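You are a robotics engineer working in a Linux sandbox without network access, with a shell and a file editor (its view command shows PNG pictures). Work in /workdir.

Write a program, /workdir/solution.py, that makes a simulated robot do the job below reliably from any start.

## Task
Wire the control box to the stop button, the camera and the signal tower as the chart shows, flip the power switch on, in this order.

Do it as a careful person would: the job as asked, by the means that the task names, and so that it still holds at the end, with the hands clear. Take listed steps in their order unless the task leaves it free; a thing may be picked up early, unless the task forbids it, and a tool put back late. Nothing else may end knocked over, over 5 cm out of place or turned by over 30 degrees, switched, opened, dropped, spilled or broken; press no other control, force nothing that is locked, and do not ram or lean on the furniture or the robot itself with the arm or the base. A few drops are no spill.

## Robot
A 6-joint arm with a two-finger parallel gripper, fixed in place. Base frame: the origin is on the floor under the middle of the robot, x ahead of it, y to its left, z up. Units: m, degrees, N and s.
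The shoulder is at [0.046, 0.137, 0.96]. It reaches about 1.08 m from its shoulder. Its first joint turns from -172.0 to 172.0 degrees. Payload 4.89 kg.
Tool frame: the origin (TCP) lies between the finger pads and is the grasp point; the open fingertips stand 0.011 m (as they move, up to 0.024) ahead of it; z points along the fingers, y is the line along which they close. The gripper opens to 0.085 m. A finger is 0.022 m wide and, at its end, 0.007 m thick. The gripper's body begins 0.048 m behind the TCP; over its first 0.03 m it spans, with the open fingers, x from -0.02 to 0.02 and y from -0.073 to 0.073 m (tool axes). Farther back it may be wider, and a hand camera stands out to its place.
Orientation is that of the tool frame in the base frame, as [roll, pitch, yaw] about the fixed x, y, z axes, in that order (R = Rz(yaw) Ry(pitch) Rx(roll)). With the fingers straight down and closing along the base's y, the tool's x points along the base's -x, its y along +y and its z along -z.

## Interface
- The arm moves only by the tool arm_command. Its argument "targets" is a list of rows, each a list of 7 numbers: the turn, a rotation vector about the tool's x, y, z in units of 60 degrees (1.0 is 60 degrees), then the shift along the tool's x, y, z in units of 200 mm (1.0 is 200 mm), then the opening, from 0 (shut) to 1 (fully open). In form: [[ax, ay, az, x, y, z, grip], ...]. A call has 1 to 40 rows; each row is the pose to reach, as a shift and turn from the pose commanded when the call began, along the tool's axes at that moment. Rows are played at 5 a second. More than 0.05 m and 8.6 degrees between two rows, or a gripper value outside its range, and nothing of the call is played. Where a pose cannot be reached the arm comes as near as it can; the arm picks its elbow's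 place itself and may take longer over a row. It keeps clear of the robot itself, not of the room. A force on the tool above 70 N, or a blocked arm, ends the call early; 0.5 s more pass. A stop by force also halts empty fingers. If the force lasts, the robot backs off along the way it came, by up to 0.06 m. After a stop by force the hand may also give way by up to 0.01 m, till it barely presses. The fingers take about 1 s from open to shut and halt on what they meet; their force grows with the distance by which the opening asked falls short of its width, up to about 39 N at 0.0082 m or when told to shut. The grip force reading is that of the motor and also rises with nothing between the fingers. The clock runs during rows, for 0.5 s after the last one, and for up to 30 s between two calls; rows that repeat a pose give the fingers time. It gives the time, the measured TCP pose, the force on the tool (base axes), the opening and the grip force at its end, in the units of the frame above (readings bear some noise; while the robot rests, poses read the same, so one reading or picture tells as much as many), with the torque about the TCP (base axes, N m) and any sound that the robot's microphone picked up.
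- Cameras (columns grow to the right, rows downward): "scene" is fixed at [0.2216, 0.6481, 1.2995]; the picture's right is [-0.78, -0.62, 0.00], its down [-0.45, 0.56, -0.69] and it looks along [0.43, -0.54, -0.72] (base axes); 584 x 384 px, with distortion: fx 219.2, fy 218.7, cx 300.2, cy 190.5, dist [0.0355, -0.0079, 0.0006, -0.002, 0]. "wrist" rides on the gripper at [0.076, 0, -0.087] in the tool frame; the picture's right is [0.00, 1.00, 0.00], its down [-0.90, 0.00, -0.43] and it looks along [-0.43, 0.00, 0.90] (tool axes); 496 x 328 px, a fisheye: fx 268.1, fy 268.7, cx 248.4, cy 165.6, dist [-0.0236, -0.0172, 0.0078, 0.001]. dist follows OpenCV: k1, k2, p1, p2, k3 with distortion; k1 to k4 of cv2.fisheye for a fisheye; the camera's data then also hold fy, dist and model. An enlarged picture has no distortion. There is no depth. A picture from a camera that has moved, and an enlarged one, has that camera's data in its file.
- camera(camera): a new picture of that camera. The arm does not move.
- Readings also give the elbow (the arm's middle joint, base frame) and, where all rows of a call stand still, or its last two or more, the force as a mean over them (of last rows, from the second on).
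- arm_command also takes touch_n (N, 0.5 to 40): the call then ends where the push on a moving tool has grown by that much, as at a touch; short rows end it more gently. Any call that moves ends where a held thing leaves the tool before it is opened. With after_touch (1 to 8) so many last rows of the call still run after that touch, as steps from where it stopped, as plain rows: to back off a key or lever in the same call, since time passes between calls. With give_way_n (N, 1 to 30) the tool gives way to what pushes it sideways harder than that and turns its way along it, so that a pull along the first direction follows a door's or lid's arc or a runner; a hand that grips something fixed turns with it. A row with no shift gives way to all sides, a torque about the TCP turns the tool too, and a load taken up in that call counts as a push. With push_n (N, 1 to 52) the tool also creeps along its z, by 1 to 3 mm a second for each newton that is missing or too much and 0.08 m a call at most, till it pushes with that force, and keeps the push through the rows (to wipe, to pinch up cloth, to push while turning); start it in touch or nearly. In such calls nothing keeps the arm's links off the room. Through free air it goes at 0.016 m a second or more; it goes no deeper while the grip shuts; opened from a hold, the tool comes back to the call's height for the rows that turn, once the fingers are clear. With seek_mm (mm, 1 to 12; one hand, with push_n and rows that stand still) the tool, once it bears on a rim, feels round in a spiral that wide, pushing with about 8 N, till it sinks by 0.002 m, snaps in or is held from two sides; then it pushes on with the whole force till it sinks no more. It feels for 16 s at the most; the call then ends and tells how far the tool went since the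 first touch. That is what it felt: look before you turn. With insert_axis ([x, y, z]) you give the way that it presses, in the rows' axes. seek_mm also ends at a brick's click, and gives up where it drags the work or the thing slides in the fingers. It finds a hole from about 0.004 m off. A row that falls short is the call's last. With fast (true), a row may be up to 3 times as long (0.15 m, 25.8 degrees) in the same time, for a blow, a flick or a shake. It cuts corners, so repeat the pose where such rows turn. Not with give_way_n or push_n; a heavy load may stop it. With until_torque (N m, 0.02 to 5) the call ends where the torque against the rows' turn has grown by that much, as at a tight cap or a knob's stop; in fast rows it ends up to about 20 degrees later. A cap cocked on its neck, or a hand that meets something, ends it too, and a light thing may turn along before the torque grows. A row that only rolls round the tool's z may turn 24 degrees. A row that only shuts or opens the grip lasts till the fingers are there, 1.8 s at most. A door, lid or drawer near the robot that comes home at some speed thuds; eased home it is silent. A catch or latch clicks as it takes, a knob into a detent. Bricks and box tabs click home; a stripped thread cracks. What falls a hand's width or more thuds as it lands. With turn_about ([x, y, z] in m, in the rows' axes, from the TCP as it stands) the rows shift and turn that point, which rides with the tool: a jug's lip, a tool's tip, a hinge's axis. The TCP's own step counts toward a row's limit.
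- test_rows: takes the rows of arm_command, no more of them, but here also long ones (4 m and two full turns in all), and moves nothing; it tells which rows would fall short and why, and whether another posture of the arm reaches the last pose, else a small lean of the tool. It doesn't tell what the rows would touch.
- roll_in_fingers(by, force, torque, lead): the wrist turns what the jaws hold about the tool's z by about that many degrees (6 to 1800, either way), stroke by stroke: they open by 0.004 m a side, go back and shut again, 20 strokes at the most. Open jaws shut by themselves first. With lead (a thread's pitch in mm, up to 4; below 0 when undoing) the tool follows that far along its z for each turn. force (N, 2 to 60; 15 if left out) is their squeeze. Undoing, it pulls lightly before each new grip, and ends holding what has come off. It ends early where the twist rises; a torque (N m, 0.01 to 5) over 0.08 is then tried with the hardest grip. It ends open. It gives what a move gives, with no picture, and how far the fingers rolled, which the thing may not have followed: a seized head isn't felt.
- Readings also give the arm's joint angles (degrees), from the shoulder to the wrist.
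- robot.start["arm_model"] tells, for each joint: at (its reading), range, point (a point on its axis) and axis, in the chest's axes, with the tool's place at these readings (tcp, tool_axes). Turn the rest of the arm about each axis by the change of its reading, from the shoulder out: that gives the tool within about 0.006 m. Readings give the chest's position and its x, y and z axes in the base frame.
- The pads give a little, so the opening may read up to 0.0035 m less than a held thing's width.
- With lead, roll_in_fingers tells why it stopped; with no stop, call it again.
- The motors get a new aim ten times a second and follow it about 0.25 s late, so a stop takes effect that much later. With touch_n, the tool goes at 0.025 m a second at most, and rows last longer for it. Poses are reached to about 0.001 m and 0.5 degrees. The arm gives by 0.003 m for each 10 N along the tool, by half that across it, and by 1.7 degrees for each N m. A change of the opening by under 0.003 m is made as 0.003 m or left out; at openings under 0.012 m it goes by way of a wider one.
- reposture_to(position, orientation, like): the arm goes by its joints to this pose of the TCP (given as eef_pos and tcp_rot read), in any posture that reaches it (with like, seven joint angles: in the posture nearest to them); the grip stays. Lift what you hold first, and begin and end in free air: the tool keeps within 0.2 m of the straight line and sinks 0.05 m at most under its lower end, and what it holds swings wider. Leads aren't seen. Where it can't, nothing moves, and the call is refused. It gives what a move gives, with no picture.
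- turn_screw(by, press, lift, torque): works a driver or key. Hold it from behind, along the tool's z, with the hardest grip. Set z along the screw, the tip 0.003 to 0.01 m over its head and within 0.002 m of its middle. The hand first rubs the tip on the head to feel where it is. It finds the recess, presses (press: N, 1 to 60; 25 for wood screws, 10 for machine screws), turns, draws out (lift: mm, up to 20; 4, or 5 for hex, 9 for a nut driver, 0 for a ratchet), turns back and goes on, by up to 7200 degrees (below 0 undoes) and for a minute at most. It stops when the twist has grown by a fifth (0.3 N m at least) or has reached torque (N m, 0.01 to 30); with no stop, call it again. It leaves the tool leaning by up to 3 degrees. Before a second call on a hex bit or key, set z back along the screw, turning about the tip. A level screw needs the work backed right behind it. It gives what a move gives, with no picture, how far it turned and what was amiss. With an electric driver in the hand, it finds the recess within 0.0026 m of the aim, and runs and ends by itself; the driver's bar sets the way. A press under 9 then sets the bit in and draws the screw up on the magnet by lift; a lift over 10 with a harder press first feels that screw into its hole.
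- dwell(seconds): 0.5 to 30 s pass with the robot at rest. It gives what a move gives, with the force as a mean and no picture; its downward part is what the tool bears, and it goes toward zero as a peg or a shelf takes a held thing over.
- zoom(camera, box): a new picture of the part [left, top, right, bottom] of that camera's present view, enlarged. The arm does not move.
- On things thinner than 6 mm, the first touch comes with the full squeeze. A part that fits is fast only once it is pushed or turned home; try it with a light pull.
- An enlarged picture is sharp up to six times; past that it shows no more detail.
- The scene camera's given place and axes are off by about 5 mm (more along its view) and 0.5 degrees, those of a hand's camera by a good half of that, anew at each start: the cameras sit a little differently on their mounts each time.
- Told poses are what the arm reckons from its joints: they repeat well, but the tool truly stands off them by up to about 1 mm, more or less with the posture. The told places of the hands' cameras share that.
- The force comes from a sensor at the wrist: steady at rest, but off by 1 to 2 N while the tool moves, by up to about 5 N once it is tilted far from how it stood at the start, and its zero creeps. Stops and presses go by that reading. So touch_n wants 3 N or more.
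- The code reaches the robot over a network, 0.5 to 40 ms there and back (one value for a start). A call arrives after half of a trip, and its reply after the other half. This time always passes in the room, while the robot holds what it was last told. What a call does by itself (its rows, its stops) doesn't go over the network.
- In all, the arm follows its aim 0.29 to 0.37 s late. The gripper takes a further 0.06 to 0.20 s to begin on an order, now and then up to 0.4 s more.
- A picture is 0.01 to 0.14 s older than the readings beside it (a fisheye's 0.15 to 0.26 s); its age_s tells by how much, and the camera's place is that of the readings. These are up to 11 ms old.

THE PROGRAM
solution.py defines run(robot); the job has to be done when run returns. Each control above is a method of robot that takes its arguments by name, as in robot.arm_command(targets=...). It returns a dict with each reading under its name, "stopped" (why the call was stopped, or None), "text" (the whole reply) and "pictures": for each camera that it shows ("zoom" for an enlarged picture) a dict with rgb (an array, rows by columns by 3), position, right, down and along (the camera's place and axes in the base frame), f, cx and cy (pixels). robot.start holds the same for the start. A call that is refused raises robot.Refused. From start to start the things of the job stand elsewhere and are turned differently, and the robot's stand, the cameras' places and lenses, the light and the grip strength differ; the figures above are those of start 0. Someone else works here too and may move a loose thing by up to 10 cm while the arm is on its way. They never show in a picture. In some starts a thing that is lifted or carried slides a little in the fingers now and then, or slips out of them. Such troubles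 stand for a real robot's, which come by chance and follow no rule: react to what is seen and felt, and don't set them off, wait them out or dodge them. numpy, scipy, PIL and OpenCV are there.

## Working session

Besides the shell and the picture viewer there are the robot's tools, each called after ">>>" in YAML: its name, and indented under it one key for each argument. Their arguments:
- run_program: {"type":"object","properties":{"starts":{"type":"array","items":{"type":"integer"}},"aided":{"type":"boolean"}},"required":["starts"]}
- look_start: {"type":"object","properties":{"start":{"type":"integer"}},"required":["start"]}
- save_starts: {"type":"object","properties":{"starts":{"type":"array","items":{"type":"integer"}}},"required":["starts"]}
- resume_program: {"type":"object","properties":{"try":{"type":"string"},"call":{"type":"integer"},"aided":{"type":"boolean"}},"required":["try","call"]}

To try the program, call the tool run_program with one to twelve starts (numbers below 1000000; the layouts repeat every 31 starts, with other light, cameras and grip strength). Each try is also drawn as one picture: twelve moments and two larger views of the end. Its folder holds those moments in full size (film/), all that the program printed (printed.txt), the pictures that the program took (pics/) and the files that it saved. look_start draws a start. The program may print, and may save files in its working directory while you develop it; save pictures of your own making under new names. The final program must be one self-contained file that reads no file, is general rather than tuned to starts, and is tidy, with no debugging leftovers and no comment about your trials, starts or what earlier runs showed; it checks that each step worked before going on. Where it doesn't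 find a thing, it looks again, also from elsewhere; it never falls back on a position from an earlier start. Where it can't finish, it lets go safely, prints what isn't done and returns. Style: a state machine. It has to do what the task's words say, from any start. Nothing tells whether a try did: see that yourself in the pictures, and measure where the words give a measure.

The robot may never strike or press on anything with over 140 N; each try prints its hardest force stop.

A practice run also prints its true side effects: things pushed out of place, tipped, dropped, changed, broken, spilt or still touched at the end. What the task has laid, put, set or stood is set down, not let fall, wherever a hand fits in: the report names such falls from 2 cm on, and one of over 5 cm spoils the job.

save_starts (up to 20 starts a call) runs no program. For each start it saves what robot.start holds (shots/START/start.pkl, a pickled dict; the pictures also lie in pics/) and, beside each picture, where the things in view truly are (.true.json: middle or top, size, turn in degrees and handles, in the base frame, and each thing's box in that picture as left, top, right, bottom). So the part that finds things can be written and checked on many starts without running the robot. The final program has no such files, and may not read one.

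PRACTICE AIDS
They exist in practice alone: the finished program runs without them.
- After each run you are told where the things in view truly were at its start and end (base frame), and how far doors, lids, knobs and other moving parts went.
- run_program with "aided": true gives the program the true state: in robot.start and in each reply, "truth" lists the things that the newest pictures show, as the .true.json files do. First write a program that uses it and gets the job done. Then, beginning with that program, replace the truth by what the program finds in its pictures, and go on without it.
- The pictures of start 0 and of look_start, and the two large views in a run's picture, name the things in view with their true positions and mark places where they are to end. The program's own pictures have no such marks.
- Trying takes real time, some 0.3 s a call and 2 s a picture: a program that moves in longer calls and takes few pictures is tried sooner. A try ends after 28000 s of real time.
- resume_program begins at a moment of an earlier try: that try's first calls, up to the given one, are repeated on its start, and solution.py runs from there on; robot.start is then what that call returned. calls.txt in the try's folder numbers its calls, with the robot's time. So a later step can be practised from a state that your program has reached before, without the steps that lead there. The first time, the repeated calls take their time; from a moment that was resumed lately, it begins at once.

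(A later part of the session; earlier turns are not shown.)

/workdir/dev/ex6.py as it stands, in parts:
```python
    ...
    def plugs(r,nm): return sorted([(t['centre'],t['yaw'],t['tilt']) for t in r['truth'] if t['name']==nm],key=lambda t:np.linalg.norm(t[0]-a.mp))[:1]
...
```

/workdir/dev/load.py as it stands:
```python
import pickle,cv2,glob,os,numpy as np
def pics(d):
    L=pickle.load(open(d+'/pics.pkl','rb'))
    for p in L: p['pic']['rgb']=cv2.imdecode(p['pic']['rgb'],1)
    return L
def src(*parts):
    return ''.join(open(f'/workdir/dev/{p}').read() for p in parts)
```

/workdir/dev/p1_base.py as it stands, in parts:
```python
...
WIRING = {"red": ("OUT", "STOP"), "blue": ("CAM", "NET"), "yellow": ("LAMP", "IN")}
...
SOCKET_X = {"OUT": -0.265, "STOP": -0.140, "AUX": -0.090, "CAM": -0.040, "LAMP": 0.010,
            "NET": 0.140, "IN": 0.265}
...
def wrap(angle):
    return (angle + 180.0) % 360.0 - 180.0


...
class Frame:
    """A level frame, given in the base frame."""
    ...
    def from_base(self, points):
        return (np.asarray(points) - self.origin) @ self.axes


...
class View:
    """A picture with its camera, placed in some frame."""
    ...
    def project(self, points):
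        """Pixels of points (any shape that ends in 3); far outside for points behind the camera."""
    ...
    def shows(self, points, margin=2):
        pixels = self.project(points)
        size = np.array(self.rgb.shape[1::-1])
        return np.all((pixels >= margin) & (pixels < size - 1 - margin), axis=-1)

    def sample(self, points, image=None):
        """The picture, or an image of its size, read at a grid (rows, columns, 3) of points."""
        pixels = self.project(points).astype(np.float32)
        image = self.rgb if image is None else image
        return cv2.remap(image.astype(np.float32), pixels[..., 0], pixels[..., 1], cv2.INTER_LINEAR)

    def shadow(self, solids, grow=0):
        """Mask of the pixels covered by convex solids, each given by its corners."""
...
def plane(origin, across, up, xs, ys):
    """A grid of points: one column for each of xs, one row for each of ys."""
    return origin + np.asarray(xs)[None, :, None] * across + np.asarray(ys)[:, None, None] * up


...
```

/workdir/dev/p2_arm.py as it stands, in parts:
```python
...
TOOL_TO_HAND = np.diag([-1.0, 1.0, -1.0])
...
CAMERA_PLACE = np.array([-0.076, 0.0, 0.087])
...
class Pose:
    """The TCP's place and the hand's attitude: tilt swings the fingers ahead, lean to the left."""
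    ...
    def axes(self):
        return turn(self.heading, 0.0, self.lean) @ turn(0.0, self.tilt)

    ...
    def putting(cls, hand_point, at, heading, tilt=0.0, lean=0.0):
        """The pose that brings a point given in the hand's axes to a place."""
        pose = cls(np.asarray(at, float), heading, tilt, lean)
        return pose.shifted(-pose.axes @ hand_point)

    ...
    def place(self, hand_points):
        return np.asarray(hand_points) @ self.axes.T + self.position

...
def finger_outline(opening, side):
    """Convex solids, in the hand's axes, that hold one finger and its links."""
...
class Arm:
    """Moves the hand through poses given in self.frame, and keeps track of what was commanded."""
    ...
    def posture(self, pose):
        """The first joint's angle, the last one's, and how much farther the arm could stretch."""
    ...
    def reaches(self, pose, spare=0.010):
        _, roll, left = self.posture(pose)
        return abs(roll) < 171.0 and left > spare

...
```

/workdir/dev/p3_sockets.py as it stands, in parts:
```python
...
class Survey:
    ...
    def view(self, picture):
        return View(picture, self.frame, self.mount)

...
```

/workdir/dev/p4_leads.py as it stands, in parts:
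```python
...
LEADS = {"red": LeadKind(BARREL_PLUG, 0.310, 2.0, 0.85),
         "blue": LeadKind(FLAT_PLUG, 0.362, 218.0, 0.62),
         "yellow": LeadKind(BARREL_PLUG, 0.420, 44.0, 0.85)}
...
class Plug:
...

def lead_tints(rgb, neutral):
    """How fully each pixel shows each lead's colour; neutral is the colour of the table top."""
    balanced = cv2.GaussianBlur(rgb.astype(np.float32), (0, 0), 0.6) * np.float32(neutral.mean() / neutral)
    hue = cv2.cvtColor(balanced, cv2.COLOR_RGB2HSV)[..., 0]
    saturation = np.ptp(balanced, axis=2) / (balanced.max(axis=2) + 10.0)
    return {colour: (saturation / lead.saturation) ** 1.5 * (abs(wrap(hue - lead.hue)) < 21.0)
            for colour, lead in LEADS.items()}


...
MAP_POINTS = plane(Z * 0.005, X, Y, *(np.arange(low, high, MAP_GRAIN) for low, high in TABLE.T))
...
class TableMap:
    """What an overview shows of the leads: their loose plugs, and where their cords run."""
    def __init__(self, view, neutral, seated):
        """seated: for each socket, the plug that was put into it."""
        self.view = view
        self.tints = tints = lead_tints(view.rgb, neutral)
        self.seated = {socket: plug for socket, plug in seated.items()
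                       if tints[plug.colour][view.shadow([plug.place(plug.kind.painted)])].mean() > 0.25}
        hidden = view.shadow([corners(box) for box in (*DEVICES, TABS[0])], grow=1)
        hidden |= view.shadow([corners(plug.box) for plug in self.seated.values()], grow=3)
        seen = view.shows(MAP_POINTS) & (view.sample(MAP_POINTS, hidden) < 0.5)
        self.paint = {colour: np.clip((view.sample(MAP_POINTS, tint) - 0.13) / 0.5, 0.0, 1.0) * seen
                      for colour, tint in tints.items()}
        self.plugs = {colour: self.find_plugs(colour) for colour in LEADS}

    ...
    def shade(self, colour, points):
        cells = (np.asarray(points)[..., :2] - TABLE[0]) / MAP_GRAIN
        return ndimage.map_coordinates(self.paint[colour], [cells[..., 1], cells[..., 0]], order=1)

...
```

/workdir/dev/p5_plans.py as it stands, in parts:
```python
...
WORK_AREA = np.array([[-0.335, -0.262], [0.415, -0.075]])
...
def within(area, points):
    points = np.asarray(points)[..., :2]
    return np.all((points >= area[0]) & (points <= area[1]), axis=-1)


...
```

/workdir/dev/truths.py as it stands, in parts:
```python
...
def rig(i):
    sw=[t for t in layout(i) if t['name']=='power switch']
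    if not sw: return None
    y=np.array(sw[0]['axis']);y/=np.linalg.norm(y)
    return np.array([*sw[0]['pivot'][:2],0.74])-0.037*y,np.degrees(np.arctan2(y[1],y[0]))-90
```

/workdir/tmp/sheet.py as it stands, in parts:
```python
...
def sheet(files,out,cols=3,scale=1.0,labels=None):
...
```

View /workdir/tmp/a.png

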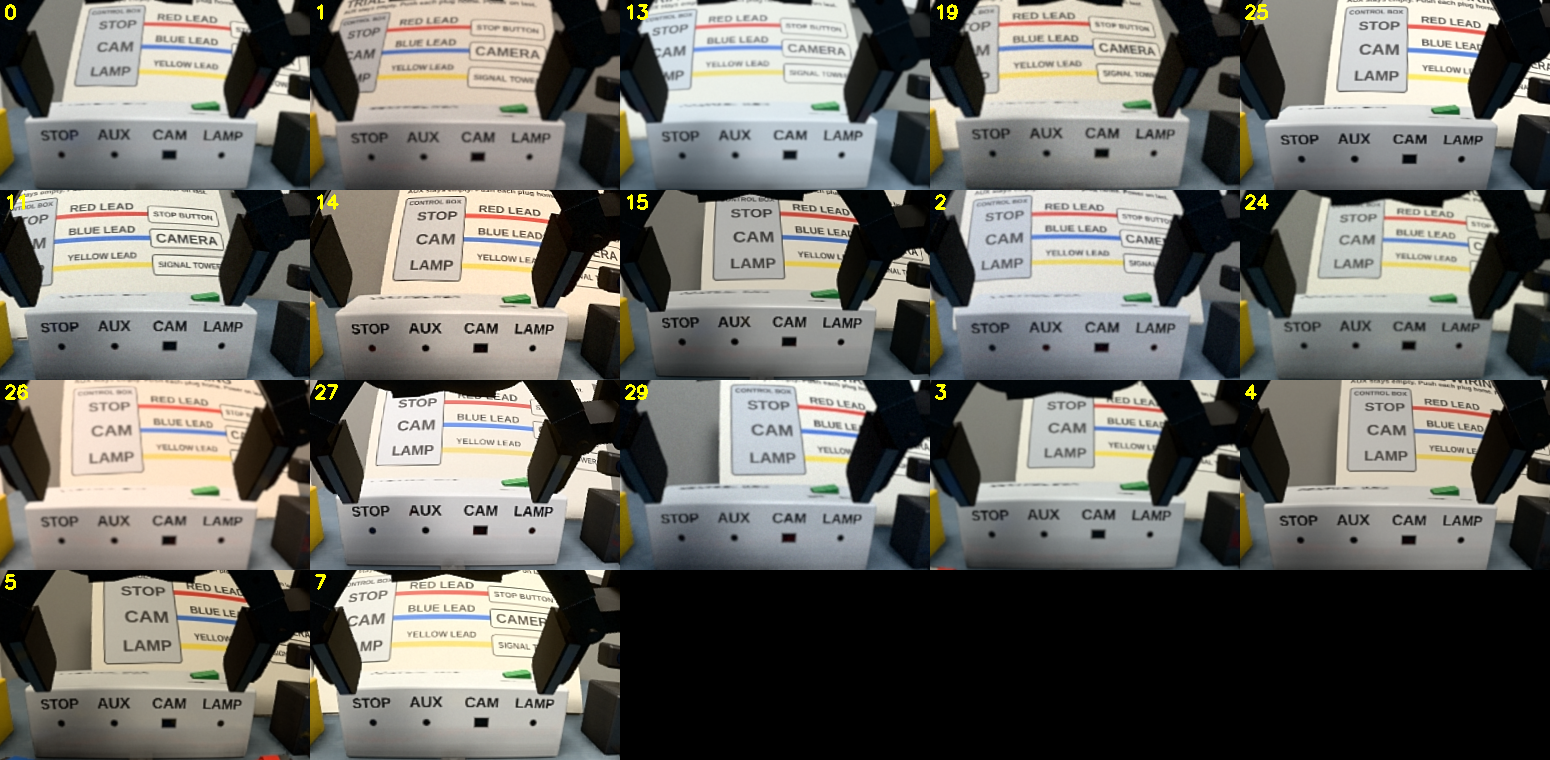

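```bash
cd /workdir; for s in 2 24 26; do echo == $s; grep -E "^   push|^   held|^   miss|STATE inspect" -A0 runs/015_start$s/log.txt | cut -c1-150 | grep -v '^--' | head -60; done | head -150
```

```text
== 2
   held [  0.9   0.1 -20.5] -19.4
   miss [0.4 0.  0.4]
   push 0.0 -0.3 [-0.1 -0.2  0.2]  TRUE-est [-1.4 -0.2 -0.8] dh=0.0 tilt=89 pitch=0.1
   push 4.0 2.6 [ 0.5 -4.   0.4]  TRUE-est [-1.3 -0.  -0.7] dh=0.1 tilt=89 pitch=0.0
   push 8.0 5.0 [-0.2 -8.8  1.1]  TRUE-est [-1.7 -0.1 -0.7] dh=0.1 tilt=89 pitch=-0.3
   push 12.0 9.5 [-0.2 -9.6  0.2] snap TRUE-est [-1.2  0.  -0.6] dh=0.1 tilt=89 pitch=-0.4
STATE inspect_socket
   held [  0.2   0.3 -20.8] -19.7
   miss [-0.1  0.   0.4]
   push 0.0 -0.1 [ 0.2  0.4 -0.1]  TRUE-est [-1.6 -0.1 -0.4] dh=-1.1 tilt=90 pitch=0.1
   push 4.0 2.8 [ 1.7 -3.5  0.8]  TRUE-est [-1.4 -0.2  0. ] dh=-0.9 tilt=88 pitch=-0.1
   push 8.0 4.7 [-0.1 -9.1  1.7]  TRUE-est [-1.4 -0.3  0.1] dh=-1.1 tilt=88 pitch=-0.3
   push 12.0 8.2 [  0.1 -12.6   1.1]  TRUE-est [-0.9 -0.3 -0.1] dh=-0.9 tilt=88 pitch=-0.5
   push 16.0 10.0 [ -0.2 -18.8   1.9] snap TRUE-est [-0.7 -0.2  0.1] dh=-1.1 tilt=88 pitch=-0.6
STATE inspect_socket
   held [  1.1  -0.  -21.6] -20.4
   miss [-0.1  0.   0. ]
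   push 0.0 0.2 [ 0.1 -0.  -0.2]  TRUE-est [-0.8  0.3  0. ] dh=0.1 tilt=90 pitch=0.0
   push 4.0 2.9 [ 0.2 -2.1 -1.1]  TRUE-est [-0.6 -0.3 -0.3] dh=0.1 tilt=90 pitch=-0.2
   push 8.0 4.9 [ 0.8 -8.5  0.4]  TRUE-est [-1.5  0.1 -0.3] dh=0.2 tilt=90 pitch=-0.4
   push 12.0 7.8 [  0.6 -11.3  -0.4]  TRUE-est [-1.4 -0.1 -0.7] dh=0.2 tilt=90 pitch=-0.7
   push 16.0 9.6 [ -1.7 -17.8   1.7]  TRUE-est [-1.2  0.3 -0.6] dh=0.1 tilt=89 pitch=-0.8
   push 20.0 13.9 [ -0.7 -17.8   0.6] snap TRUE-est [-1.5  0.3 -0.6] dh=0.3 tilt=89 pitch=-0.9
STATE inspect_socket
   held [  1.5   0.4 -21.8] -20.4
   miss [0.2 0.  0.2]
   push 0.0 0.5 [ 0.4  0.5 -0.4]  TRUE-est [-1.  -0.3 -0.2] dh=-0.2 tilt=90 pitch=-0.2
   push 4.0 3.3 [ 0.8 -1.3 -1.4]  TRUE-est [-0.8  0.2 -0.6] dh=-0.2 tilt=90 pitch=-0.4
   push 8.0 5.3 [-1.2 -6.3  0.1]  TRUE-est [-0.9  0.1 -0.5] dh=-0.2 tilt=90 pitch=-0.6
   push 12.0 8.3 [-0.9 -9.3  0.4]  TRUE-est [-0.8 -0.  -0.6] dh=-0.1 tilt=90 pitch=-0.7
   push 16.0 11.4 [ -2.2 -13.    0.8]  TRUE-est [-1.  -0.  -0.4] dh=-0.1 tilt=90 pitch=-0.8
   push 20.0 13.7 [ -2.8 -15.3   1.2] snap TRUE-est [-1.3  0.1 -0.5] dh=-0.2 tilt=90 pitch=-0.9
STATE inspect_socket
   held [ -0.4   0.1 -21.6] -19.5
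   miss [ 0.2  0.  -0.1]
   push 0.0 -0.6 [ 0.1 -0.3  0. ]  TRUE-est [-0.   0.6 -1.2] dh=0.0 tilt=90 pitch=-0.1
   push 4.0 1.6 [-0.2 -5.5  1.3]  TRUE-est [-0.2 -0.2 -1.1] dh=0.0 tilt=89 pitch=-0.3
   push 6.5 2.5 [-0.8 -9.8  1.8]  TRUE-est [-0.1 -0.1 -1.3] dh=0.1 tilt=89 pitch=-0.6
   push 9.0 4.0 [ -2.5 -13.5   2.2]  TRUE-est [-0.6  0.  -1.2] dh=-0.0 tilt=89 pitch=-0.7
   push 13.0 5.0 [ -3.2 -21.1   3.3]  TRUE-est [-0.7 -0.  -0.3] dh=0.1 tilt=89 pitch=-1.1
   push 17.0 9.3 [ -0.4 -19.7   1.2] snap TRUE-est [ 0.1 -0.1 -1.1] dh=0.1 tilt=89 pitch=-1.0
STATE inspect_socket
   held [  0.4   0.3 -20.6] -19.2
   miss [-0.1  0.  -0.1]
   push 0.0 -0.0 [ 0.1  0.5 -0.3]  TRUE-est [-0.5 -0.6 -0. ] dh=-1.2 tilt=89 pitch=-0.1
   push 4.0 2.1 [-2.1 -4.2  0.5]  TRUE-est [-0.6 -0.5 -0.4] dh=-1.2 tilt=89 pitch=-0.2
   push 8.0 4.2 [-3.  -9.4  0.6]  TRUE-est [-0.7 -0.4 -1. ] dh=-1.1 tilt=89 pitch=-0.5
   push 12.0 5.0 [ -4.4 -15.2   0.5]  TRUE-est [-0.5 -0.4  0.1] dh=-0.9 tilt=89 pitch=-0.7
   push 16.0 9.5 [ -2.8 -16.2   0.2] snap TRUE-est [-1.  -0.4 -0.7] dh=-0.8 tilt=89 pitch=-0.6
STATE inspect_socket
== 24
   held [  2.   -0.9 -20.5] -18.5
   miss [-0.2  0.   0.2]
   push 0.0 -0.9 [ 0.2 -0.8  0.6]  TRUE-est [-0.8  0.8  0. ] dh=0.7 tilt=89 pitch=0.2
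   push 4.0 2.6 [ 2.8 -4.3  0.2]  TRUE-est [-0.3  0.9  0.8] dh=-0.0 tilt=89 pitch=-0.1
   push 8.0 4.1 [ 2.3 -9.1  1.4]  TRUE-est [0.1 1.  0.5] dh=-0.1 tilt=88 pitch=-0.3
   push 12.0 5.7 [  3.5 -16.6   2.1]  TRUE-est [-0.5  1.1  0.5] dh=-0.1 tilt=88 pitch=-0.6
   push 16.0 10.1 [  1.7 -15.6   1.5] snap TRUE-est [-0.8  1.1  0.7] dh=-0.2 tilt=88 pitch=-0.7
STATE inspect_socket
   held [  0.5   0.2 -21.3] -18.0
   miss [-0.3  0.   0.4]
   push 0.0 -0.3 [-0.6  0.1 -0.2]  TRUE-est [-1.7 -0.8  1. ] dh=-1.3 tilt=88 pitch=-0.2
   push 4.0 2.7 [-2.9 -2.9  0.9]  TRUE-est [-1.7 -0.4  0.7] dh=-1.4 tilt=88 pitch=-0.2
   push 8.0 4.2 [-0.8 -9.   1.9]  TRUE-est [-1.2 -0.3  0.8] dh=-1.4 tilt=88 pitch=-0.5
   push 12.0 6.3 [  0.6 -15.7   2.5]  TRUE-est [-1.3 -0.6  0.5] dh=-1.3 tilt=87 pitch=-0.9
   push 16.0 10.6 [ -0.9 -14.4   1.4] snap TRUE-est [-1.6 -0.3  0.7] dh=-1.4 tilt=87 pitch=-0.9
STATE inspect_socket
   held [  1.4  -0.2 -22.1] -19.5
   miss [0.1 0.  0.3]
   push 0.0 -0.1 [-0.3  0.3  1.5]  TRUE-est [-1.1  0.4  0.2] dh=-0.3 tilt=90 pitch=-0.1
   push 4.0 2.5 [-0.3 -0.5  0.6]  TRUE-est [-0.7  0.6  0.4] dh=-0.3 tilt=90 pitch=-0.2
   push 8.0 4.9 [ 0.2 -7.8  2.1]  TRUE-est [-0.1  0.   0. ] dh=-0.3 tilt=89 pitch=-0.5
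   push 12.0 7.7 [ -0.5 -10.5   1.4]  TRUE-est [0.  0.1 0.1] dh=-0.3 tilt=89 pitch=-0.7
   push 16.0 9.5 [  1.5 -18.1   3.4]  TRUE-est [-0.7  0.  -0.1] dh=-0.3 tilt=89 pitch=-0.9
   push 20.0 13.5 [  1.  -16.8   1.2] snap TRUE-est [-0.8  0.3  0. ] dh=-0.2 tilt=89 pitch=-1.0
STATE inspect_socket
   held [  1.6  -0.1 -22.5] -19.2
   miss [-0.2  0.   0.3]
   push 0.0 -0.6 [-0.3 -0.6  0.2]  TRUE-est [-2.   0.2  1. ] dh=-0.3 tilt=89 pitch=-0.1
   push 4.0 2.7 [-0.  -0.6  0.4]  TRUE-est [-1.3  0.4  0.9] dh=-0.3 tilt=89 pitch=-0.1
   push 8.0 5.1 [ 0.9 -7.3  0.9]  TRUE-est [-1.7  0.1  1.2] dh=-0.3 tilt=89 pitch=-0.4
   push 12.0 8.4 [ -0.2 -10.1   1.2]  TRUE-est [-2.1  0.1  1.2] dh=-0.3 tilt=89 pitch=-0.6
   push 16.0 9.2 [  0.5 -18.1   3.1]  TRUE-est [-1.8 -0.   1.2] dh=-0.3 tilt=88 pitch=-1.0
   push 20.0 14.0 [  0.8 -20.2   0.3] snap TRUE-est [-1.6  0.2  1.1] dh=-0.2 tilt=88 pitch=-1.0
STATE inspect_socket
   held [  1.3  -0.2 -21. ] -18.7
   miss [-0.6  0.   0.1]
   push 0.0 -1.3 [-0.8  0.4 -0.4]  TRUE-est [ 0.  -0.2 -0. ] dh=0.9 tilt=89 pitch=0.3
   push 4.0 1.8 [ 2.  -5.6  3.3]  TRUE-est [-0.2  0.6 -0.2] dh=1.0 tilt=89 pitch=0.2
   push 6.5 2.8 [ 1.5 -9.   2.2]  TRUE-est [-0.1  0.5 -0.5] dh=1.0 tilt=89 pitch=-0.2
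   push 9.0 4.0 [  1. -14.   4.]  TRUE-est [-0.3  0.8  0.6] dh=1.0 tilt=89 pitch=-0.3
   push 13.0 5.2 [  1.9 -20.    3.9]  TRUE-est [-0.5  0.5  0.3] dh=1.0 tilt=88 pitch=-0.8
   push 17.0 9.5 [  1.4 -22.5   4. ] snap TRUE-est [0.2 0.7 0.3] dh=1.0 tilt=88 pitch=-0.8
STATE inspect_socket
   held [ -1.2  -0.1 -21.2] -18.8
   miss [-0.2  0.  -0.3]
   push 0.0 -0.4 [-1.3  0.3 -0.2]  TRUE-est [-0.5  0.3  0.9] dh=-1.3 tilt=89 pitch=0.2
   push 4.0 1.8 [-2.8 -3.7  0.4]  TRUE-est [-0.7  0.2  0.7] dh=-0.4 tilt=89 pitch=-0.1
   push 8.0 3.7 [ -1.7 -10.5   1.6]  TRUE-est [-0.6  0.   1.8] dh=-1.4 tilt=89 pitch=-0.4
   push 12.0 4.8 [ -0.4 -19.3   2.9]  TRUE-est [-0.7 -0.1  1.6] dh=-1.3 tilt=88 pitch=-0.8
   push 16.0 9.6 [ -1.6 -18.2   2.1] snap TRUE-est [-0.5 -0.1  1.6] dh=-1.4 tilt=89 pitch=-0.7
STATE inspect_socket
== 26
   held [ -1.6   0.  -19.9] -19.7
   miss [0.5 0.  0.3]
   push 0.0 -0.5 [0.3 0.1 0.2]  TRUE-est [-0.2  0.3 -0.3] dh=0.1 tilt=89 pitch=-0.2
   push 4.0 2.0 [ 0.7 -5.1 -1.6]  TRUE-est [ 0.3  0.5 -0.3] dh=0.2 tilt=89 pitch=-0.5
   push 6.5 3.7 [ 1.7 -8.1  0.9]  TRUE-est [ 0.6  0.4 -0.3] dh=0.2 tilt=89 pitch=-0.6
   push 10.5 5.3 [  0.2 -15.9   2.2]  TRUE-est [-0.   0.3  0.6] dh=0.2 tilt=89 pitch=-0.9
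   push 14.5 9.6 [  0.7 -15.5   0.8] snap TRUE-est [-0.3  0.4 -0.3] dh=0.2 tilt=89 pitch=-0.9
STATE inspect_socket
   held [  1.6   0.4 -20.3] -25.9
   miss [1.  0.  0.3]
   push 0.0 0.0 [ 0.   0.1 -0.1]  TRUE-est [-3.5 -0.8  1.3] dh=-2.1 tilt=86 pitch=0.0
   push 4.0 4.1 [-0.2 -0.2 -0.4]  TRUE-est [-3.6  0.1  1.7] dh=-2.1 tilt=86 pitch=-0.1
   push 8.0 5.9 [-0.7 -6.9  0.3]  TRUE-est [-3.4 -0.1  1.6] dh=-2.0 tilt=86 pitch=-0.3
   push 12.0 8.0 [ -0.8 -13.1   1.4]  TRUE-est [-3.5  0.   1.5] dh=-2.0 tilt=86 pitch=-0.6
   push 16.0 8.7 [ -3.  -23.    2.3]  TRUE-est [-3.2  0.1  1.4] dh=-2.0 tilt=85 pitch=-1.0
   push 20.0 12.7 [ -0.8 -25.5  -0.2] snap TRUE-est [-3.2  0.   1.7] dh=-1.9 tilt=85 pitch=-1.1
STATE inspect_socket
   held [ -1.1   0.2 -22. ] -20.3
   miss [ 0.4 -0.   0.1]
   push 0.0 0.3 [ 0.1  0.1 -0.2]  TRUE-est [ 0.3 -0.1  0.2] dh=0.1 tilt=90 pitch=-0.1
   push 4.0 3.0 [ 1.1 -3.2 -0.5]  TRUE-est [-0.3 -0.1  0.1] dh=0.2 tilt=90 pitch=-0.4
   push 8.0 5.2 [ 1.1 -8.9  1.6]  TRUE-est [0.4 0.1 0.2] dh=0.3 tilt=90 pitch=-0.5
   push 12.0 8.5 [  0.6 -11.9   0.6]  TRUE-est [ 0.1 -0.  -0.1] dh=0.2 tilt=89 pitch=-0.8
   push 16.0 13.2 [  0.2 -14.2   1.9] snap TRUE-est [ 0.4 -0.   0.1] dh=0.2 tilt=90 pitch=-0.6
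STATE inspect_socket
   held [  2.2   0.7 -23.8] -19.5
   miss [ 0.6 -0.  -0.3]
   push 0.0 0.4 [0.  0.3 0.8]  TRUE-est [-0.5 -0.8  0.6] dh=-0.0 tilt=90 pitch=0.0
   push 4.0 4.1 [ 0.6 -1.4 -1.4]  TRUE-est [-0.3 -0.2  0.4] dh=-0.0 tilt=89 pitch=-0.3
   push 8.0 6.1 [-0.3 -7.2 -1.7]  TRUE-est [-1.2 -0.1  0.2] dh=-0.0 tilt=89 pitch=-0.5
   push 12.0 9.3 [ -0.5 -10.1  -1. ]  TRUE-est [-0.4 -0.1  0.2] dh=-0.1 tilt=89 pitch=-0.7
   push 16.0 10.5 [ -2.4 -17.9   0.4]  TRUE-est [-0.6 -0.1  1. ] dh=-0.1 tilt=89 pitch=-0.9
   push 20.0 14.7 [ -1.1 -16.2  -0.9] snap TRUE-est [-0.9 -0.1  0.4] dh=-0.1 tilt=89 pitch=-0.8
STATE inspect_socket
   held [ -1.7   0.2 -19.5] -19.3
   miss [ 1.1 -0.   0.7]
   push 0.0 0.3 [0.1 0.1 0.2]  TRUE-est [ 0.4 -0.3 -0.1] dh=-0.0 tilt=89 pitch=-0.1
   push 4.0 2.4 [ 1.5 -6.1  0.9]  TRUE-est [0.3 0.1 0.2] dh=0.1 tilt=89 pitch=-0.4
   push 6.5 3.3 [  0.2 -10.5  -0.3]  TRUE-est [ 0.4  0.3 -0. ] dh=0.1 tilt=88 pitch=-0.7
   push 10.5 5.2 [ -2.8 -17.4   2.9]  TRUE-est [ 0.5  0.4 -0. ] dh=-0.1 tilt=88 pitch=-0.9
   push 14.5 8.9 [  0.6 -17.3   0. ] snap TRUE-est [ 0.8  0.3 -0. ] dh=0.2 tilt=88 pitch=-1.0
STATE inspect_socket
   held [  1.8   0.3 -21.4] -19.6
   miss [0.6 0.  0.1]
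   push 0.0 0.3 [0.2 0.1 0.5]  TRUE-est [-0.2  0.3 -0.2] dh=-0.8 tilt=89 pitch=-0.2
   push 4.0 2.9 [ 0.3 -3.6 -0.2]  TRUE-est [-0.9  0.1  0.6] dh=-0.7 tilt=88 pitch=-0.4
```

```bash
cd /workdir && cat tmp/t_plan.py; cat tmp/rs.py; python3 - <<'E'
import sys; sys.path.insert(0,'dev')
from load import *
L=pics('runs/015_start7')
p=[p for p in L if p['n']==18][0]
print(p['truth']); print({k:(v if k!='rgb' else 0) for k,v in p['pic'].items()})
E
nproc
```

```text
import sys,time;sys.path[:0]=['/workdir/dev','/workdir/tmp']
from load import *;from truths import *
exec(src('p1_base.py','p2_arm.py','p3_sockets.py','p4_leads.py','p5_plans.py','p6_job.py'))
log=lambda *a:None;dev_map=lambda j:None
for d in sorted(glob.glob('/workdir/runs/01[12]_*')):
    i=int(d.split('start')[1])
    o,yaw,m=pickle.load(open(d+'/sv.pkl','rb'));P=pics(d);F=Frame(o,yaw)
    class R: start=pickle.load(open(f'/workdir/shots/{i}/start.pkl','rb'))
    j=Job(R);j.survey=Survey(F);j.survey.mount=m;j.arm.frame=F
    t=time.time();j.map_table(P[-3 if '012' in d else -2]['pic']);t1=time.time()
    out=''.join(c[0]+''.join('F' if j.planner.firm_grasp(p) else 'L' if j.planner.light_grasp(p) else '-' for p in j.table.plugs[c])+' ' for c in LEADS)
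    try: st=j.choose()(); 
    except Setback as e: print(i,out,e);continue
    print(i,out,st.__name__,j.plug.colour,np.round(j.plug.position[:2],2),j.socket,j.spot and np.round(j.spot.position[:2],3),j.tug and (np.round(j.tug.grasp.pose.position[:2],2),np.round(j.tug.goal.position[:2],2)),round(t1-t,1),round(time.time()-t1,1))
import sys,glob;sys.path[:0]=['/workdir/tmp']
from sheet import sheet
# rs.py kind run [from to]
kind,run=sys.argv[1:3]
fs=sorted(glob.glob(f'/workdir/runs/{run}/{kind}*.jpg'))
if len(sys.argv)>3: fs=[f for f in fs if int(sys.argv[3])<=int(f[-7:-4])<=int(sys.argv[4])]
sheet(fs,'/workdir/tmp/a.png',*((3,0.55) if kind=='map' else (6,0.5)))
[{'name': 'red lead', 'centre': [0.199, 0.641, 0.743], 'corners': [[0.354, 0.637, 0.748], [0.354, 0.637, 0.748], [0.044, 0.643, 0.748], [0.044, 0.643, 0.748]], 'top_z': 0.748}, {'name': 'red plug', 'centre': [0.021, 0.643, 0.748], 'size': [0.016, 0.016, 0.05], 'yaw': 89.0, 'tilt': 90, 'foot_top_z': [0.74, 0.756]}, {'name': 'red plug', 'centre': [0.376, 0.637, 0.748], 'size': [0.016, 0.016, 0.05], 'yaw': -91.0, 'tilt': 90, 'foot_top_z': [0.74, 0.756]}, {'name': 'blue lead', 'centre': [0.208, 0.574, 0.743], 'corners': [[0.388, 0.56, 0.746], [0.388, 0.56, 0.746], [0.029, 0.587, 0.746], [0.029, 0.587, 0.746]], 'top_z': 0.746}, {'name': 'blue plug', 'centre': [0.004, 0.589, 0.746], 'size': [0.016, 0.013, 0.053], 'yaw': 86.0, 'tilt': 90, 'foot_top_z': [0.74, 0.753]}, {'name': 'blue plug', 'centre': [0.412, 0.558, 0.746], 'size': [0.016, 0.013, 0.053], 'yaw': -94.0, 'tilt': 90, 'foot_top_z': [0.74, 0.753]}, {'name': 'yellow lead', 'centre': [0.467, 0.494, 0.743], 'corners': [[0.675, 0.464, 0.747], [0.675, 0.464, 0.747], [0.258, 0.517, 0.747], [0.258, 0.517, 0.747]], 'top_z': 0.747}, {'name': 'yellow plug', 'centre': [0.236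, 0.52, 0.747], 'size': [0.016, 0.016, 0.05], 'yaw': 83.0, 'tilt': 90, 'foot_top_z': [0.737, 0.758]}, {'name': 'yellow plug', 'centre': [0.697, 0.461, 0.747], 'size': [0.016, 0.016, 0.05], 'yaw': -97.0, 'tilt': 90, 'foot_top_z': [0.737, 0.758]}, {'name': 'power switch', 'centre': [0.295, 0.732, 0.816], 'handles': [[0.303, 0.732, 0.822]], 'moves': 'turns', 'axis': [0.0, 1.0, 0.0], 'pivot': [0.295, 0.732, 0.816], 'now': -10.0, 'shut_open': [-10.0, 10.0]}, {'name': 'wiring chart', 'centre': [0.225, 0.917, 0.873], 'size': [0.42, 0.193, 0.265], 'yaw': 0.0, 'tilt': 0, 'foot_top_z': [0.74, 1.005]}]
{'position': array([0.3148, 0.5157, 1.1234]), 'right': array([-1.0e+00, -7.0e-04,  3.2e-03]), 'down': array([4.000e-04, 9.398e-01, 3.416e-01]), 'along': array([-0.0032,  0.3416, -0.9398]), 'f': 268.1, 'cx': 248.4, 'cy': 165.6, 'fy': 268.7, 'dist': array([-0.0236, -0.0172,  0.0078,  0.001 ]), 'model': 'fisheye', 'age_s': 0.244, 'rgb': 0}
2
```

```bash
cd /workdir && cat > tmp/ov_data.py <<'E'
# collects overview pictures with truth -> tmp/ov.pkl
import sys;sys.path[:0]=['/workdir/dev','/workdir/tmp']
from load import *
out=[]
for d in sorted(glob.glob('/workdir/runs/0[1-9][0-9]_*')):
    if int(d.split('/')[-1][:3])<13 or not os.path.exists(d+'/pics.pkl') or not os.path.exists(d+'/sv.pkl'): continue
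    sv=pickle.load(open(d+'/sv.pkl','rb'))
    ns={int(f[-7:-4]) for f in glob.glob(d+'/map*.jpg')}
    for p in pics(d):
        if p['cam']=='wrist' and p['n'] in ns and p['truth']:
            out.append((d.split('/')[-1],p['n'],sv,p['pic'],p['truth']))
pickle.dump(out,open('/workdir/tmp/ov.pkl','wb')); print(len(out))
E
python3 tmp/ov_data.py
cat > tmp/t_map.py <<'E'
import sys,time;sys.path[:0]=['/workdir/dev','/workdir/tmp']
from load import *
exec(src('p1_base.py','p2_arm.py','p3_sockets.py','p4_leads.py','p5_plans.py'))
LOG=[];log=lambda *a:LOG.append(a)
import fnmatch
pat=sys.argv[1] if len(sys.argv)>1 else '*'
from multiprocessing import Pool
D=[x for x in pickle.load(open('/workdir/tmp/ov.pkl','rb')) if fnmatch.fnmatch(f'{x[0]}#{x[1]}',pat)]
def one(k):
    cv2.setNumThreads(1)
    d,n,(o,yaw,m),pic,tr=D[k]
    F=Frame(o,yaw);view=View(pic,F,m);LOG.clear()
    T=[(t['name'].split()[0],F.from_base(t['centre']),t['yaw']+90-yaw) for t in tr if t['name'].endswith('plug')]
    seated={}
    for c,p,h in T:
        if p[2]>0.03:
            s=min(WIRING[c],key=lambda s:abs(SOCKET_X[s]-p[0])); seated[s]=Plug.seated(c,np.array([SOCKET_X[s],0,0.04]))
    bare = MAP_POINTS[within(WORK_AREA, MAP_POINTS) & view.shows(MAP_POINTS)]
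    neutral = np.median(view.rgb[tuple(np.int32(view.project(bare)).T[::-1])], axis=0)
    M=TableMap(view,neutral,seated)
    msg=[];sc=[]
    if set(M.seated)!=set(seated): msg.append(f'seated {set(seated)-set(M.seated)}')
    for c in LEADS:
        L=[(p,h) for cc,p,h in T if cc==c and p[2]<0.03]
        for p,h in L:
            e=[(np.linalg.norm((q.place(X*0.004)-p)[:2]),abs(wrap(q.heading-h))) for q in M.plugs[c]]
            if not e or min(e)[0]>0.012 or min(e)[1]>25: msg.append(f'miss {c} {np.round(p[:2],3)} h{wrap(h):.0f} {np.round(min(e),3) if e else ""}')
            s=[l[4] for l in LOG if l[1]==c and np.linalg.norm(l[2]-p[:2])<0.015]
            sc.append((c,s[0] if s else 0))
        for q in M.plugs[c]:
            if not L or min(np.linalg.norm((q.position-p)[:2]) for p,h in L)>0.02: msg.append(f'false {c} {np.round(q.position[:2],3)}')
    return d,n,msg,sc
with Pool(2) as P: R=P.map(one,range(len(D)))
for d,n,msg,sc in R:
    if msg: print(d,n,msg)
for c in LEADS:
    s=np.array([v for r in R for cc,v in r[3] if cc==c]); print(c,len(s),np.round(np.percentile(s,[0,2,5,10,25,50,90]),2))
E
time python3 tmp/t_map.py
```

```text
199
014_start1 18 ['miss yellow [ 0.338 -0.193] h3 [1.2000e-02 1.3031e+01]']
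014_start1 37 ['miss yellow [ 0.338 -0.193] h3 [1.2000e-02 1.3031e+01]']
014_start1 62 ['miss yellow [ 0.338 -0.193] h3 [1.2000e-02 1.3031e+01]']
014_start1 85 ['miss yellow [ 0.338 -0.193] h3 [1.2000e-02 1.3031e+01]']
014_start1 108 ['miss yellow [ 0.338 -0.193] h3 [1.2000e-02 1.3031e+01]']
014_start19 37 ['miss yellow [ 0.388 -0.24 ] h-5 [0.013 4.969]']
014_start25 18 ['miss yellow [ 0.372 -0.15 ] h10 [0.012 0.164]']
014_start25 34 ['miss red [-0.268 -0.105] h-17 [6.00000e-03 1.76836e+02]', 'miss red [ 0.074 -0.08 ] h-161 [6.00000e-03 1.79164e+02]', 'miss yellow [ 0.372 -0.15 ] h10 [0.012 0.164]']
014_start25 52 ['miss red [-0.269 -0.081] h-68 [3.00000e-03 1.77836e+02]', 'miss red [ 0.007 -0.108] h-148 [3.00000e-03 1.72164e+02]', 'miss yellow [ 0.372 -0.15 ] h10 [0.012 0.164]']
014_start25 75 ['miss red [ 0.004 -0.115] h-166 [3.00000e-03 1.74164e+02]', 'miss yellow [ 0.372 -0.15 ] h10 [0.012 0.164]']
014_start25 89 ['miss red [-0.033 -0.113] h-158 [1.00000e-03 1.72164e+02]', 'miss yellow [ 0.372 -0.15 ] h10 [0.012 0.164]']
014_start25 111 ['miss yellow [ 0.372 -0.15 ] h10 [0.014 0.164]']
014_start25 125 ['miss yellow [ 0.388 -0.237] h0 [ 0.014 10.164]']
015_start24 47 ['miss yellow [ 0.404 -0.125] h-1 [0.014 8.869]']
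015_start24 71 ['miss yellow [ 0.404 -0.125] h-1 [0.014 8.869]']
015_start24 137 ['miss yellow [ 0.385 -0.237] h-5 [0.013 4.869]']
015_start24 161 ['miss yellow [ 0.385 -0.237] h-5 [0.013 4.869]']
015_start26 18 ['miss yellow [-0.096 -0.117] h171 [  0.473 178.92 ]']
015_start26 60 ['miss yellow [-0.096 -0.115] h171 [  0.471 178.92 ]']
015_start26 107 ['miss yellow [-0.096 -0.116] h172 [  0.473 177.92 ]']
015_start26 130 ['miss yellow [-0.096 -0.115] h172 [  0.473 177.92 ]']
015_start26 154 ['miss yellow [-0.096 -0.115] h172 [  0.473 177.92 ]']
015_start26 157 ['miss yellow [ 0.363 -0.184] h-8 [  0.462 177.92 ]']
015_start26 174 ['miss yellow [-0.058 -0.121] h163 [  0.457 103.08 ]', 'false yellow [0.354 0.07 ]']
015_start26 177 ['miss yellow [-0.058 -0.121] h163 [  0.467 163.08 ]']
015_start26 180 ['miss yellow [ 0.387 -0.24 ] h0 [  0.456 159.92 ]']
015_start26 220 ['miss yellow [ 0.376 -0.239] h-12 [0.012 1.92 ]']
015_start29 26 ['miss yellow [ 0.371 -0.211] h-4 [  0.466 175.925]']
015_start29 29 ['miss red [-0.241 -0.1  ] h-174 [0.013 5.925]']
015_start7 172 ['miss yellow [-0.077 -0.245] h-179 [  0.471 168.993]']
015_start7 175 ['miss yellow [ 0.387 -0.23 ] h-5 [  0.465 175.007]']
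red 115 [1.01 1.09 1.12 1.17 1.23 1.28 1.35]
blue 247 [0.8  0.85 0.92 1.17 1.26 1.29 1.34]
yellow 345 [0.   0.   0.76 0.86 1.15 1.24 1.31]
real	1m34.030s
user	2m55.390s
sys	0m0.593s
```

```bash
cd /workdir && cat > tmp/v_map.py <<'E'
import sys,time;sys.path[:0]=['/workdir/dev','/workdir/tmp']
from load import *
from sheet import sheet
exec(src('p1_base.py','p2_arm.py','p3_sockets.py','p4_leads.py','p5_plans.py'))
log=lambda *a:None
D={f'{x[0]}#{x[1]}':x for x in pickle.load(open('/workdir/tmp/ov.pkl','rb'))}
col=sys.argv[1];ims=[];lab=[]
for key in sys.argv[2:]:
    d,n,(o,yaw,m),pic,tr=D[key];F=Frame(o,yaw);view=View(pic,F,m)
    bare = MAP_POINTS[within(WORK_AREA, MAP_POINTS) & view.shows(MAP_POINTS)]
    neutral = np.median(view.rgb[tuple(np.int32(view.project(bare)).T[::-1])], axis=0)
    M=TableMap(view,neutral,{})
    for t in tr:
        if t['name']==col+' plug':
            p=F.from_base(t['centre'])
            if p[2]>0.03: continue
            g=plane(np.array([*p[:2],0.005]),X,Y,np.arange(-0.05,0.05,0.0005),np.arange(0.03,-0.03,-0.0005))
            a=view.sample(g).astype(np.uint8)[...,::-1]
            b=np.uint8(255*M.shade(col,g))[...,None].repeat(3,2)
            ims.append(np.ascontiguousarray(np.vstack([a,b])));lab.append(key[4:])
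            print(key,np.round(p[:2],3),neutral,view.sample(p[None,None]+X*np.array([-0.008,0,0.008])[None,:,None])[0].round())
sheet(ims,'/workdir/tmp/a.png',6,1.0,lab)
E
python3 tmp/v_map.py yellow 015_start26#18 015_start26#157 015_start7#172 015_start7#175 015_start29#26 014_start25#111
```

```text
015_start26#18 [-0.096 -0.117] [152. 148. 147.] [[235. 218. 203.]
 [240. 203. 133.]
 [241. 202. 126.]]
015_start26#18 [ 0.363 -0.187] [152. 148. 147.] [[203. 161.  40.]
 [227. 182.  57.]
 [214. 176.  67.]]
015_start26#157 [-0.096 -0.115] [145. 146. 146.] [[251. 235. 224.]
 [252. 210. 122.]
 [252. 206. 101.]]
015_start26#157 [ 0.363 -0.184] [145. 146. 146.] [[0. 0. 0.]
 [0. 0. 0.]
 [0. 0. 0.]]
015_start7#172 [-0.077 -0.245] [162. 173. 175.] [[255. 255. 236.]
 [255. 247. 169.]
 [255. 247. 164.]]
015_start7#172 [ 0.387 -0.23 ] [162. 173. 175.] [[249. 226.  85.]
 [254. 225.  74.]
 [212. 189.  87.]]
015_start7#175 [-0.077 -0.245] [145. 157. 159.] [[255. 255. 246.]
 [255. 230. 141.]
 [255. 230. 142.]]
015_start7#175 [ 0.387 -0.23 ] [145. 157. 159.] [[0. 0. 0.]
 [0. 0. 0.]
 [0. 0. 0.]]
015_start29#26 [-0.094 -0.18 ] [107. 126. 142.] [[201. 210. 216.]
 [219. 201.  90.]
 [216. 198.  82.]]
015_start29#26 [ 0.371 -0.211] [107. 126. 142.] [[0. 0. 0.]
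 [0. 0. 0.]
 [0. 0. 0.]]
014_start25#111 [-0.087 -0.23 ] [125. 139. 149.] [[239. 238. 233.]
 [255. 240. 136.]
 [255. 239. 125.]]
014_start25#111 [ 0.372 -0.15 ] [125. 139. 149.] [[151. 129.   7.]
 [236. 208.  47.]
 [251. 221.  52.]]
```

View /workdir/tmp/a.png

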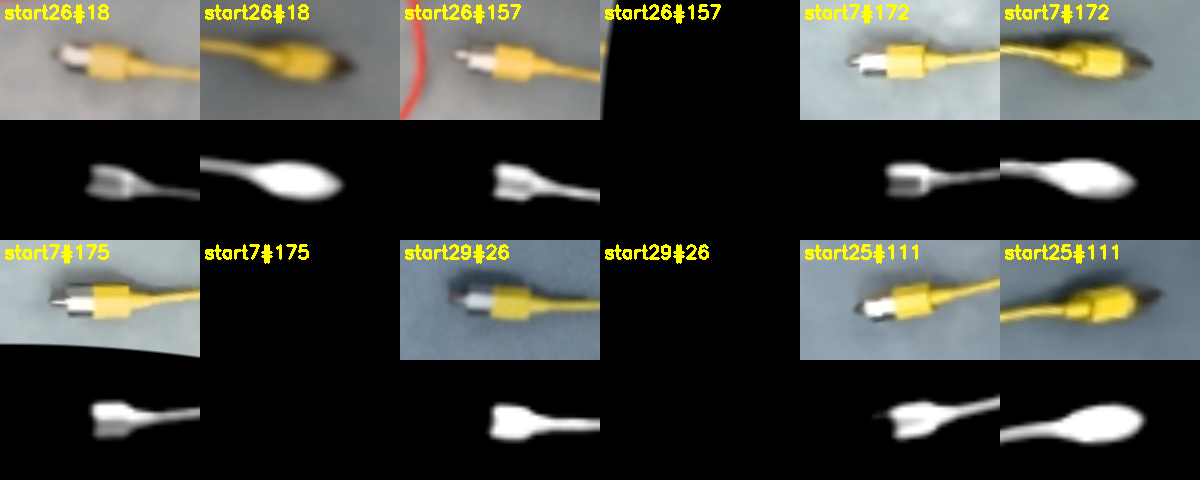

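```bash
cd /workdir && python3 - <<'E'
import re
p='dev/p4_leads.py';s=open(p).read()
s=s.replace('''def lead_tints(rgb, neutral):
    """How fully each pixel shows each lead's colour; neutral is the colour of the table top."""
''','''def lead_tints(rgb, neutral, brightness=(0.0, np.inf)):
    """How fully each pixel shows each lead's colour; neutral is the colour of the table top.

    brightness: the range, against the table's, beyond which a pixel counts as shadow or gloss.
    """
''')
s=s.replace('''    saturation = np.ptp(balanced, axis=2) / (balanced.max(axis=2) + 10.0)
''','''    value = np.clip(balanced.max(axis=2), *np.multiply(brightness, neutral.mean()))
    saturation = np.ptp(balanced, axis=2) / (value + 10.0)
''')
s=s.replace("tints = lead_tints(view.rgb, neutral)\n        self.seated","tints = lead_tints(view.rgb, neutral, BR)\n        self.seated")
open(p,'w').write(s)
p='tmp/t_map.py';s=open(p).read()
s=s.replace("import fnmatch","import fnmatch\nBR=eval(os.environ.get('BR','(0.9,1.1)'))")
s=s.replace("or min(e)[1]>25","or 25<min(e)[1]<155").replace("min(e)[0]>0.012","min(e)[0]>0.014")
s=s.replace("for c in LEADS:\n    s=np","for c in LEADS:\n    s=np")
open(p,'w').write(s)
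E
for b in "(0.9,1.1)" "(0.6,1.1)"; do echo $b; BR=$b python3 tmp/t_map.py; done
```

```text
(0.9,1.1)
014_start25 111 ['miss yellow [ 0.372 -0.15 ] h10 [0.014 0.164]']
014_start25 149 ['miss yellow [ 0.388 -0.237] h0 [ 0.014 10.164]']
014_start25 189 ['miss yellow [ 0.388 -0.237] h0 [ 0.015 10.164]']
014_start25 212 ['miss yellow [ 0.376 -0.237] h-12 [0.014 1.836]']
015_start24 185 ['miss yellow [ 0.378 -0.239] h-11 [0.014 1.131]']
015_start26 157 ['miss yellow [ 0.363 -0.184] h-8 [  0.464 177.92 ]']
015_start26 180 ['miss yellow [ 0.387 -0.24 ] h0 [  0.458 159.92 ]']
015_start29 26 ['miss yellow [ 0.371 -0.211] h-4 [  0.466 175.925]']
015_start7 175 ['miss yellow [ 0.387 -0.23 ] h-5 [  0.465 175.007]']
red 115 [1.17 1.2  1.23 1.26 1.3  1.32 1.37]
blue 247 [0.95 1.1  1.12 1.23 1.29 1.32 1.36]
yellow 345 [0.   1.12 1.17 1.25 1.3  1.33 1.37]
(0.6,1.1)
014_start25 111 ['miss yellow [ 0.372 -0.15 ] h10 [0.014 0.164]']
014_start25 125 ['miss yellow [ 0.388 -0.237] h0 [ 0.014 10.164]']
014_start25 149 ['miss yellow [ 0.388 -0.237] h0 [ 0.014 10.164]']
014_start25 189 ['miss yellow [ 0.388 -0.237] h0 [ 0.015 10.164]']
014_start25 212 ['miss yellow [ 0.376 -0.237] h-12 [0.014 1.836]']
015_start24 185 ['miss yellow [ 0.378 -0.239] h-11 [0.014 1.131]']
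015_start26 157 ['miss yellow [ 0.363 -0.184] h-8 [  0.464 177.92 ]']
015_start26 180 ['miss yellow [ 0.387 -0.24 ] h0 [  0.458 159.92 ]']
015_start29 26 ['miss yellow [ 0.371 -0.211] h-4 [  0.466 175.925]']
015_start7 175 ['miss yellow [ 0.387 -0.23 ] h-5 [  0.465 175.007]']
red 115 [1.15 1.2  1.23 1.26 1.3  1.32 1.36]
blue 247 [0.95 1.09 1.12 1.23 1.28 1.31 1.36]
yellow 345 [0.   1.12 1.17 1.25 1.3  1.33 1.37]
```

```bash
cd /workdir && cat dev/truths.py; cat > tmp/t_ov.py <<'E'
import sys,time;sys.path[:0]=['/workdir/dev','/workdir/tmp']
from load import *;from truths import *
exec(src('p1_base.py','p2_arm.py','p3_sockets.py','p4_leads.py','p5_plans.py'))
pic=pickle.load(open('/workdir/tmp/ov.pkl','rb'))[0][3]
arms=[]
for i in range(31):
    class R: start=pickle.load(open(f'/workdir/shots/{i}/start.pkl','rb'))
    a=Arm(R); r=rig(i)
    a.frame=Frame(np.array(r[0]),r[1]); arms.append(a)
area=MAP_POINTS[within(np.array([[-0.36,-0.29],[0.44,-0.005]]),MAP_POINTS)]
for place,tilt in eval(sys.argv[1]):
    P=Pose.putting(CAMERA_PLACE,place,90.0,tilt)
    A=P.axes@TOOL_TO_HAND
    q={**pic,'position':np.array(place),'right':A@[0,1,0],'down':A@[-0.9,0,-0.43],'along':A@[-0.43,0,0.9]}
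    v=View(q)
    hid=v.shadow([P.place(s) for side in(-1,1) for s in finger_outline(0.085,side)[:3]])
    px=v.project(area); ok=v.shows(area)&(np.linalg.norm(px-v.centre,axis=1)<280)
    fin=v.sample(area[None],hid)[0]>0.5
    print(place,tilt,'out',(~ok).mean().round(3),np.round(area[~ok][:,:2].mean(0),2) if (~ok).any() else '','finger',fin.mean().round(3),np.round(area[fin][:,1].min(),3) if fin.any() else '','spare',min(a.posture(P)[2] for a in arms).round(3),sum(a.reaches(P) for a in arms))
E
python3 tmp/t_ov.py "[((0.02, -0.18, 0.38), -5.5), ((-0.12, -0.16, 0.33), -8.0), ((0.14, -0.22, 0.34), -3.0),((-0.04,-0.22,0.42),-3),((-0.05,-0.14,0.42),-12),((0.10,-0.14,0.39),-12),((0.10,-0.24,0.39),0),((-0.05,-0.24,0.42),0)]"
```

```text
import json,pickle,numpy as np
def layout(i):
    t={}
    for c in('scene','wrist'):
        for th in json.load(open(f'/workdir/shots/{i%31}/pics/000_{c}.true.json'))['things']:
            t[(th['name'],tuple(th['centre']))]=th
    return list(t.values())
def rig(i):
    sw=[t for t in layout(i) if t['name']=='power switch']
    if not sw: return None
    y=np.array(sw[0]['axis']);y/=np.linalg.norm(y)
    return np.array([*sw[0]['pivot'][:2],0.74])-0.037*y,np.degrees(np.arctan2(y[1],y[0]))-90Traceback (most recent call last):
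  File "/workdir/tmp/t_ov.py", line 9, in <module>
    a.frame=Frame(np.array(r[0]),r[1]); arms.append(a)
                           ~^^^
TypeError: 'NoneType' object is not subscriptable
```

```bash
cd /workdir && sed -i 's/    a.frame=Frame(np.array(r\[0\]),r\[1\]); arms.append(a)/    if r: a.frame=Frame(np.array(r[0]),r[1]); arms.append(a)/' tmp/t_ov.py && python3 tmp/t_ov.py "[((0.02, -0.18, 0.38), -5.5), ((-0.12, -0.16, 0.33), -8.0), ((0.14, -0.22, 0.34), -3.0),((-0.04,-0.22,0.42),-3),((-0.05,-0.14,0.42),-12),((0.10,-0.14,0.39),-12),((0.10,-0.24,0.39),0),((-0.05,-0.24,0.42),0)]"; python3 -c "
import sys;sys.path[:0]=['dev']
from truths import *
print([i for i in range(31) if rig(i) is None])"
```

```text
[7, 19, 20]Traceback (most recent call last):
  File "/workdir/tmp/t_ov.py", line 18, in <module>
    fin=v.sample(area[None],hid)[0]>0.5
        ~~~~~~~~^^^^^^^^^^^^^^^^
  File "<string>", line 145, in sample
cv2.error: OpenCV(4.12.0) /io/opencv/modules/imgproc/src/imgwarp.cpp:1713: error: (-215:Assertion failed) dst.cols < SHRT_MAX && dst.rows < SHRT_MAX && src.cols < SHRT_MAX && src.rows < SHRT_MAX in function 'remap'
```

```bash
cd /workdir && sed -i 's/,MAP_POINTS)\]$/,MAP_POINTS)][::3]/' tmp/t_ov.py && python3 tmp/t_ov.py "[((0.02, -0.18, 0.38), -5.5), ((-0.12, -0.16, 0.33), -8.0), ((0.14, -0.22, 0.34), -3.0),((-0.04,-0.22,0.42),-3),((-0.05,-0.14,0.42),-12),((0.10,-0.14,0.39),-12),((0.10,-0.24,0.39),0),((-0.05,-0.24,0.42),0)]"
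```

```text
(0.02, -0.18, 0.38) -5.5 out 0.006 [ 0.02 -0.29] finger 0.0  spare 0.098 28
(-0.12, -0.16, 0.33) -8.0 out 0.165 [ 0.29 -0.18] finger 0.0 -0.006 spare 0.083 28
(0.14, -0.22, 0.34) -3.0 out 0.043 [-0.33 -0.21] finger 0.007 -0.024 spare 0.07 28
(-0.04, -0.22, 0.42) -3 out 0.0  finger 0.0  spare 0.138 28
(-0.05, -0.14, 0.42) -12 out 0.0  finger 0.0  spare 0.053 28
(0.1, -0.14, 0.39) -12 out 0.0  finger 0.0  spare 0.009 24
(0.1, -0.24, 0.39) 0 out 0.0  finger 0.0  spare 0.094 28
(-0.05, -0.24, 0.42) 0 out 0.0  finger 0.0  spare 0.155 28
```

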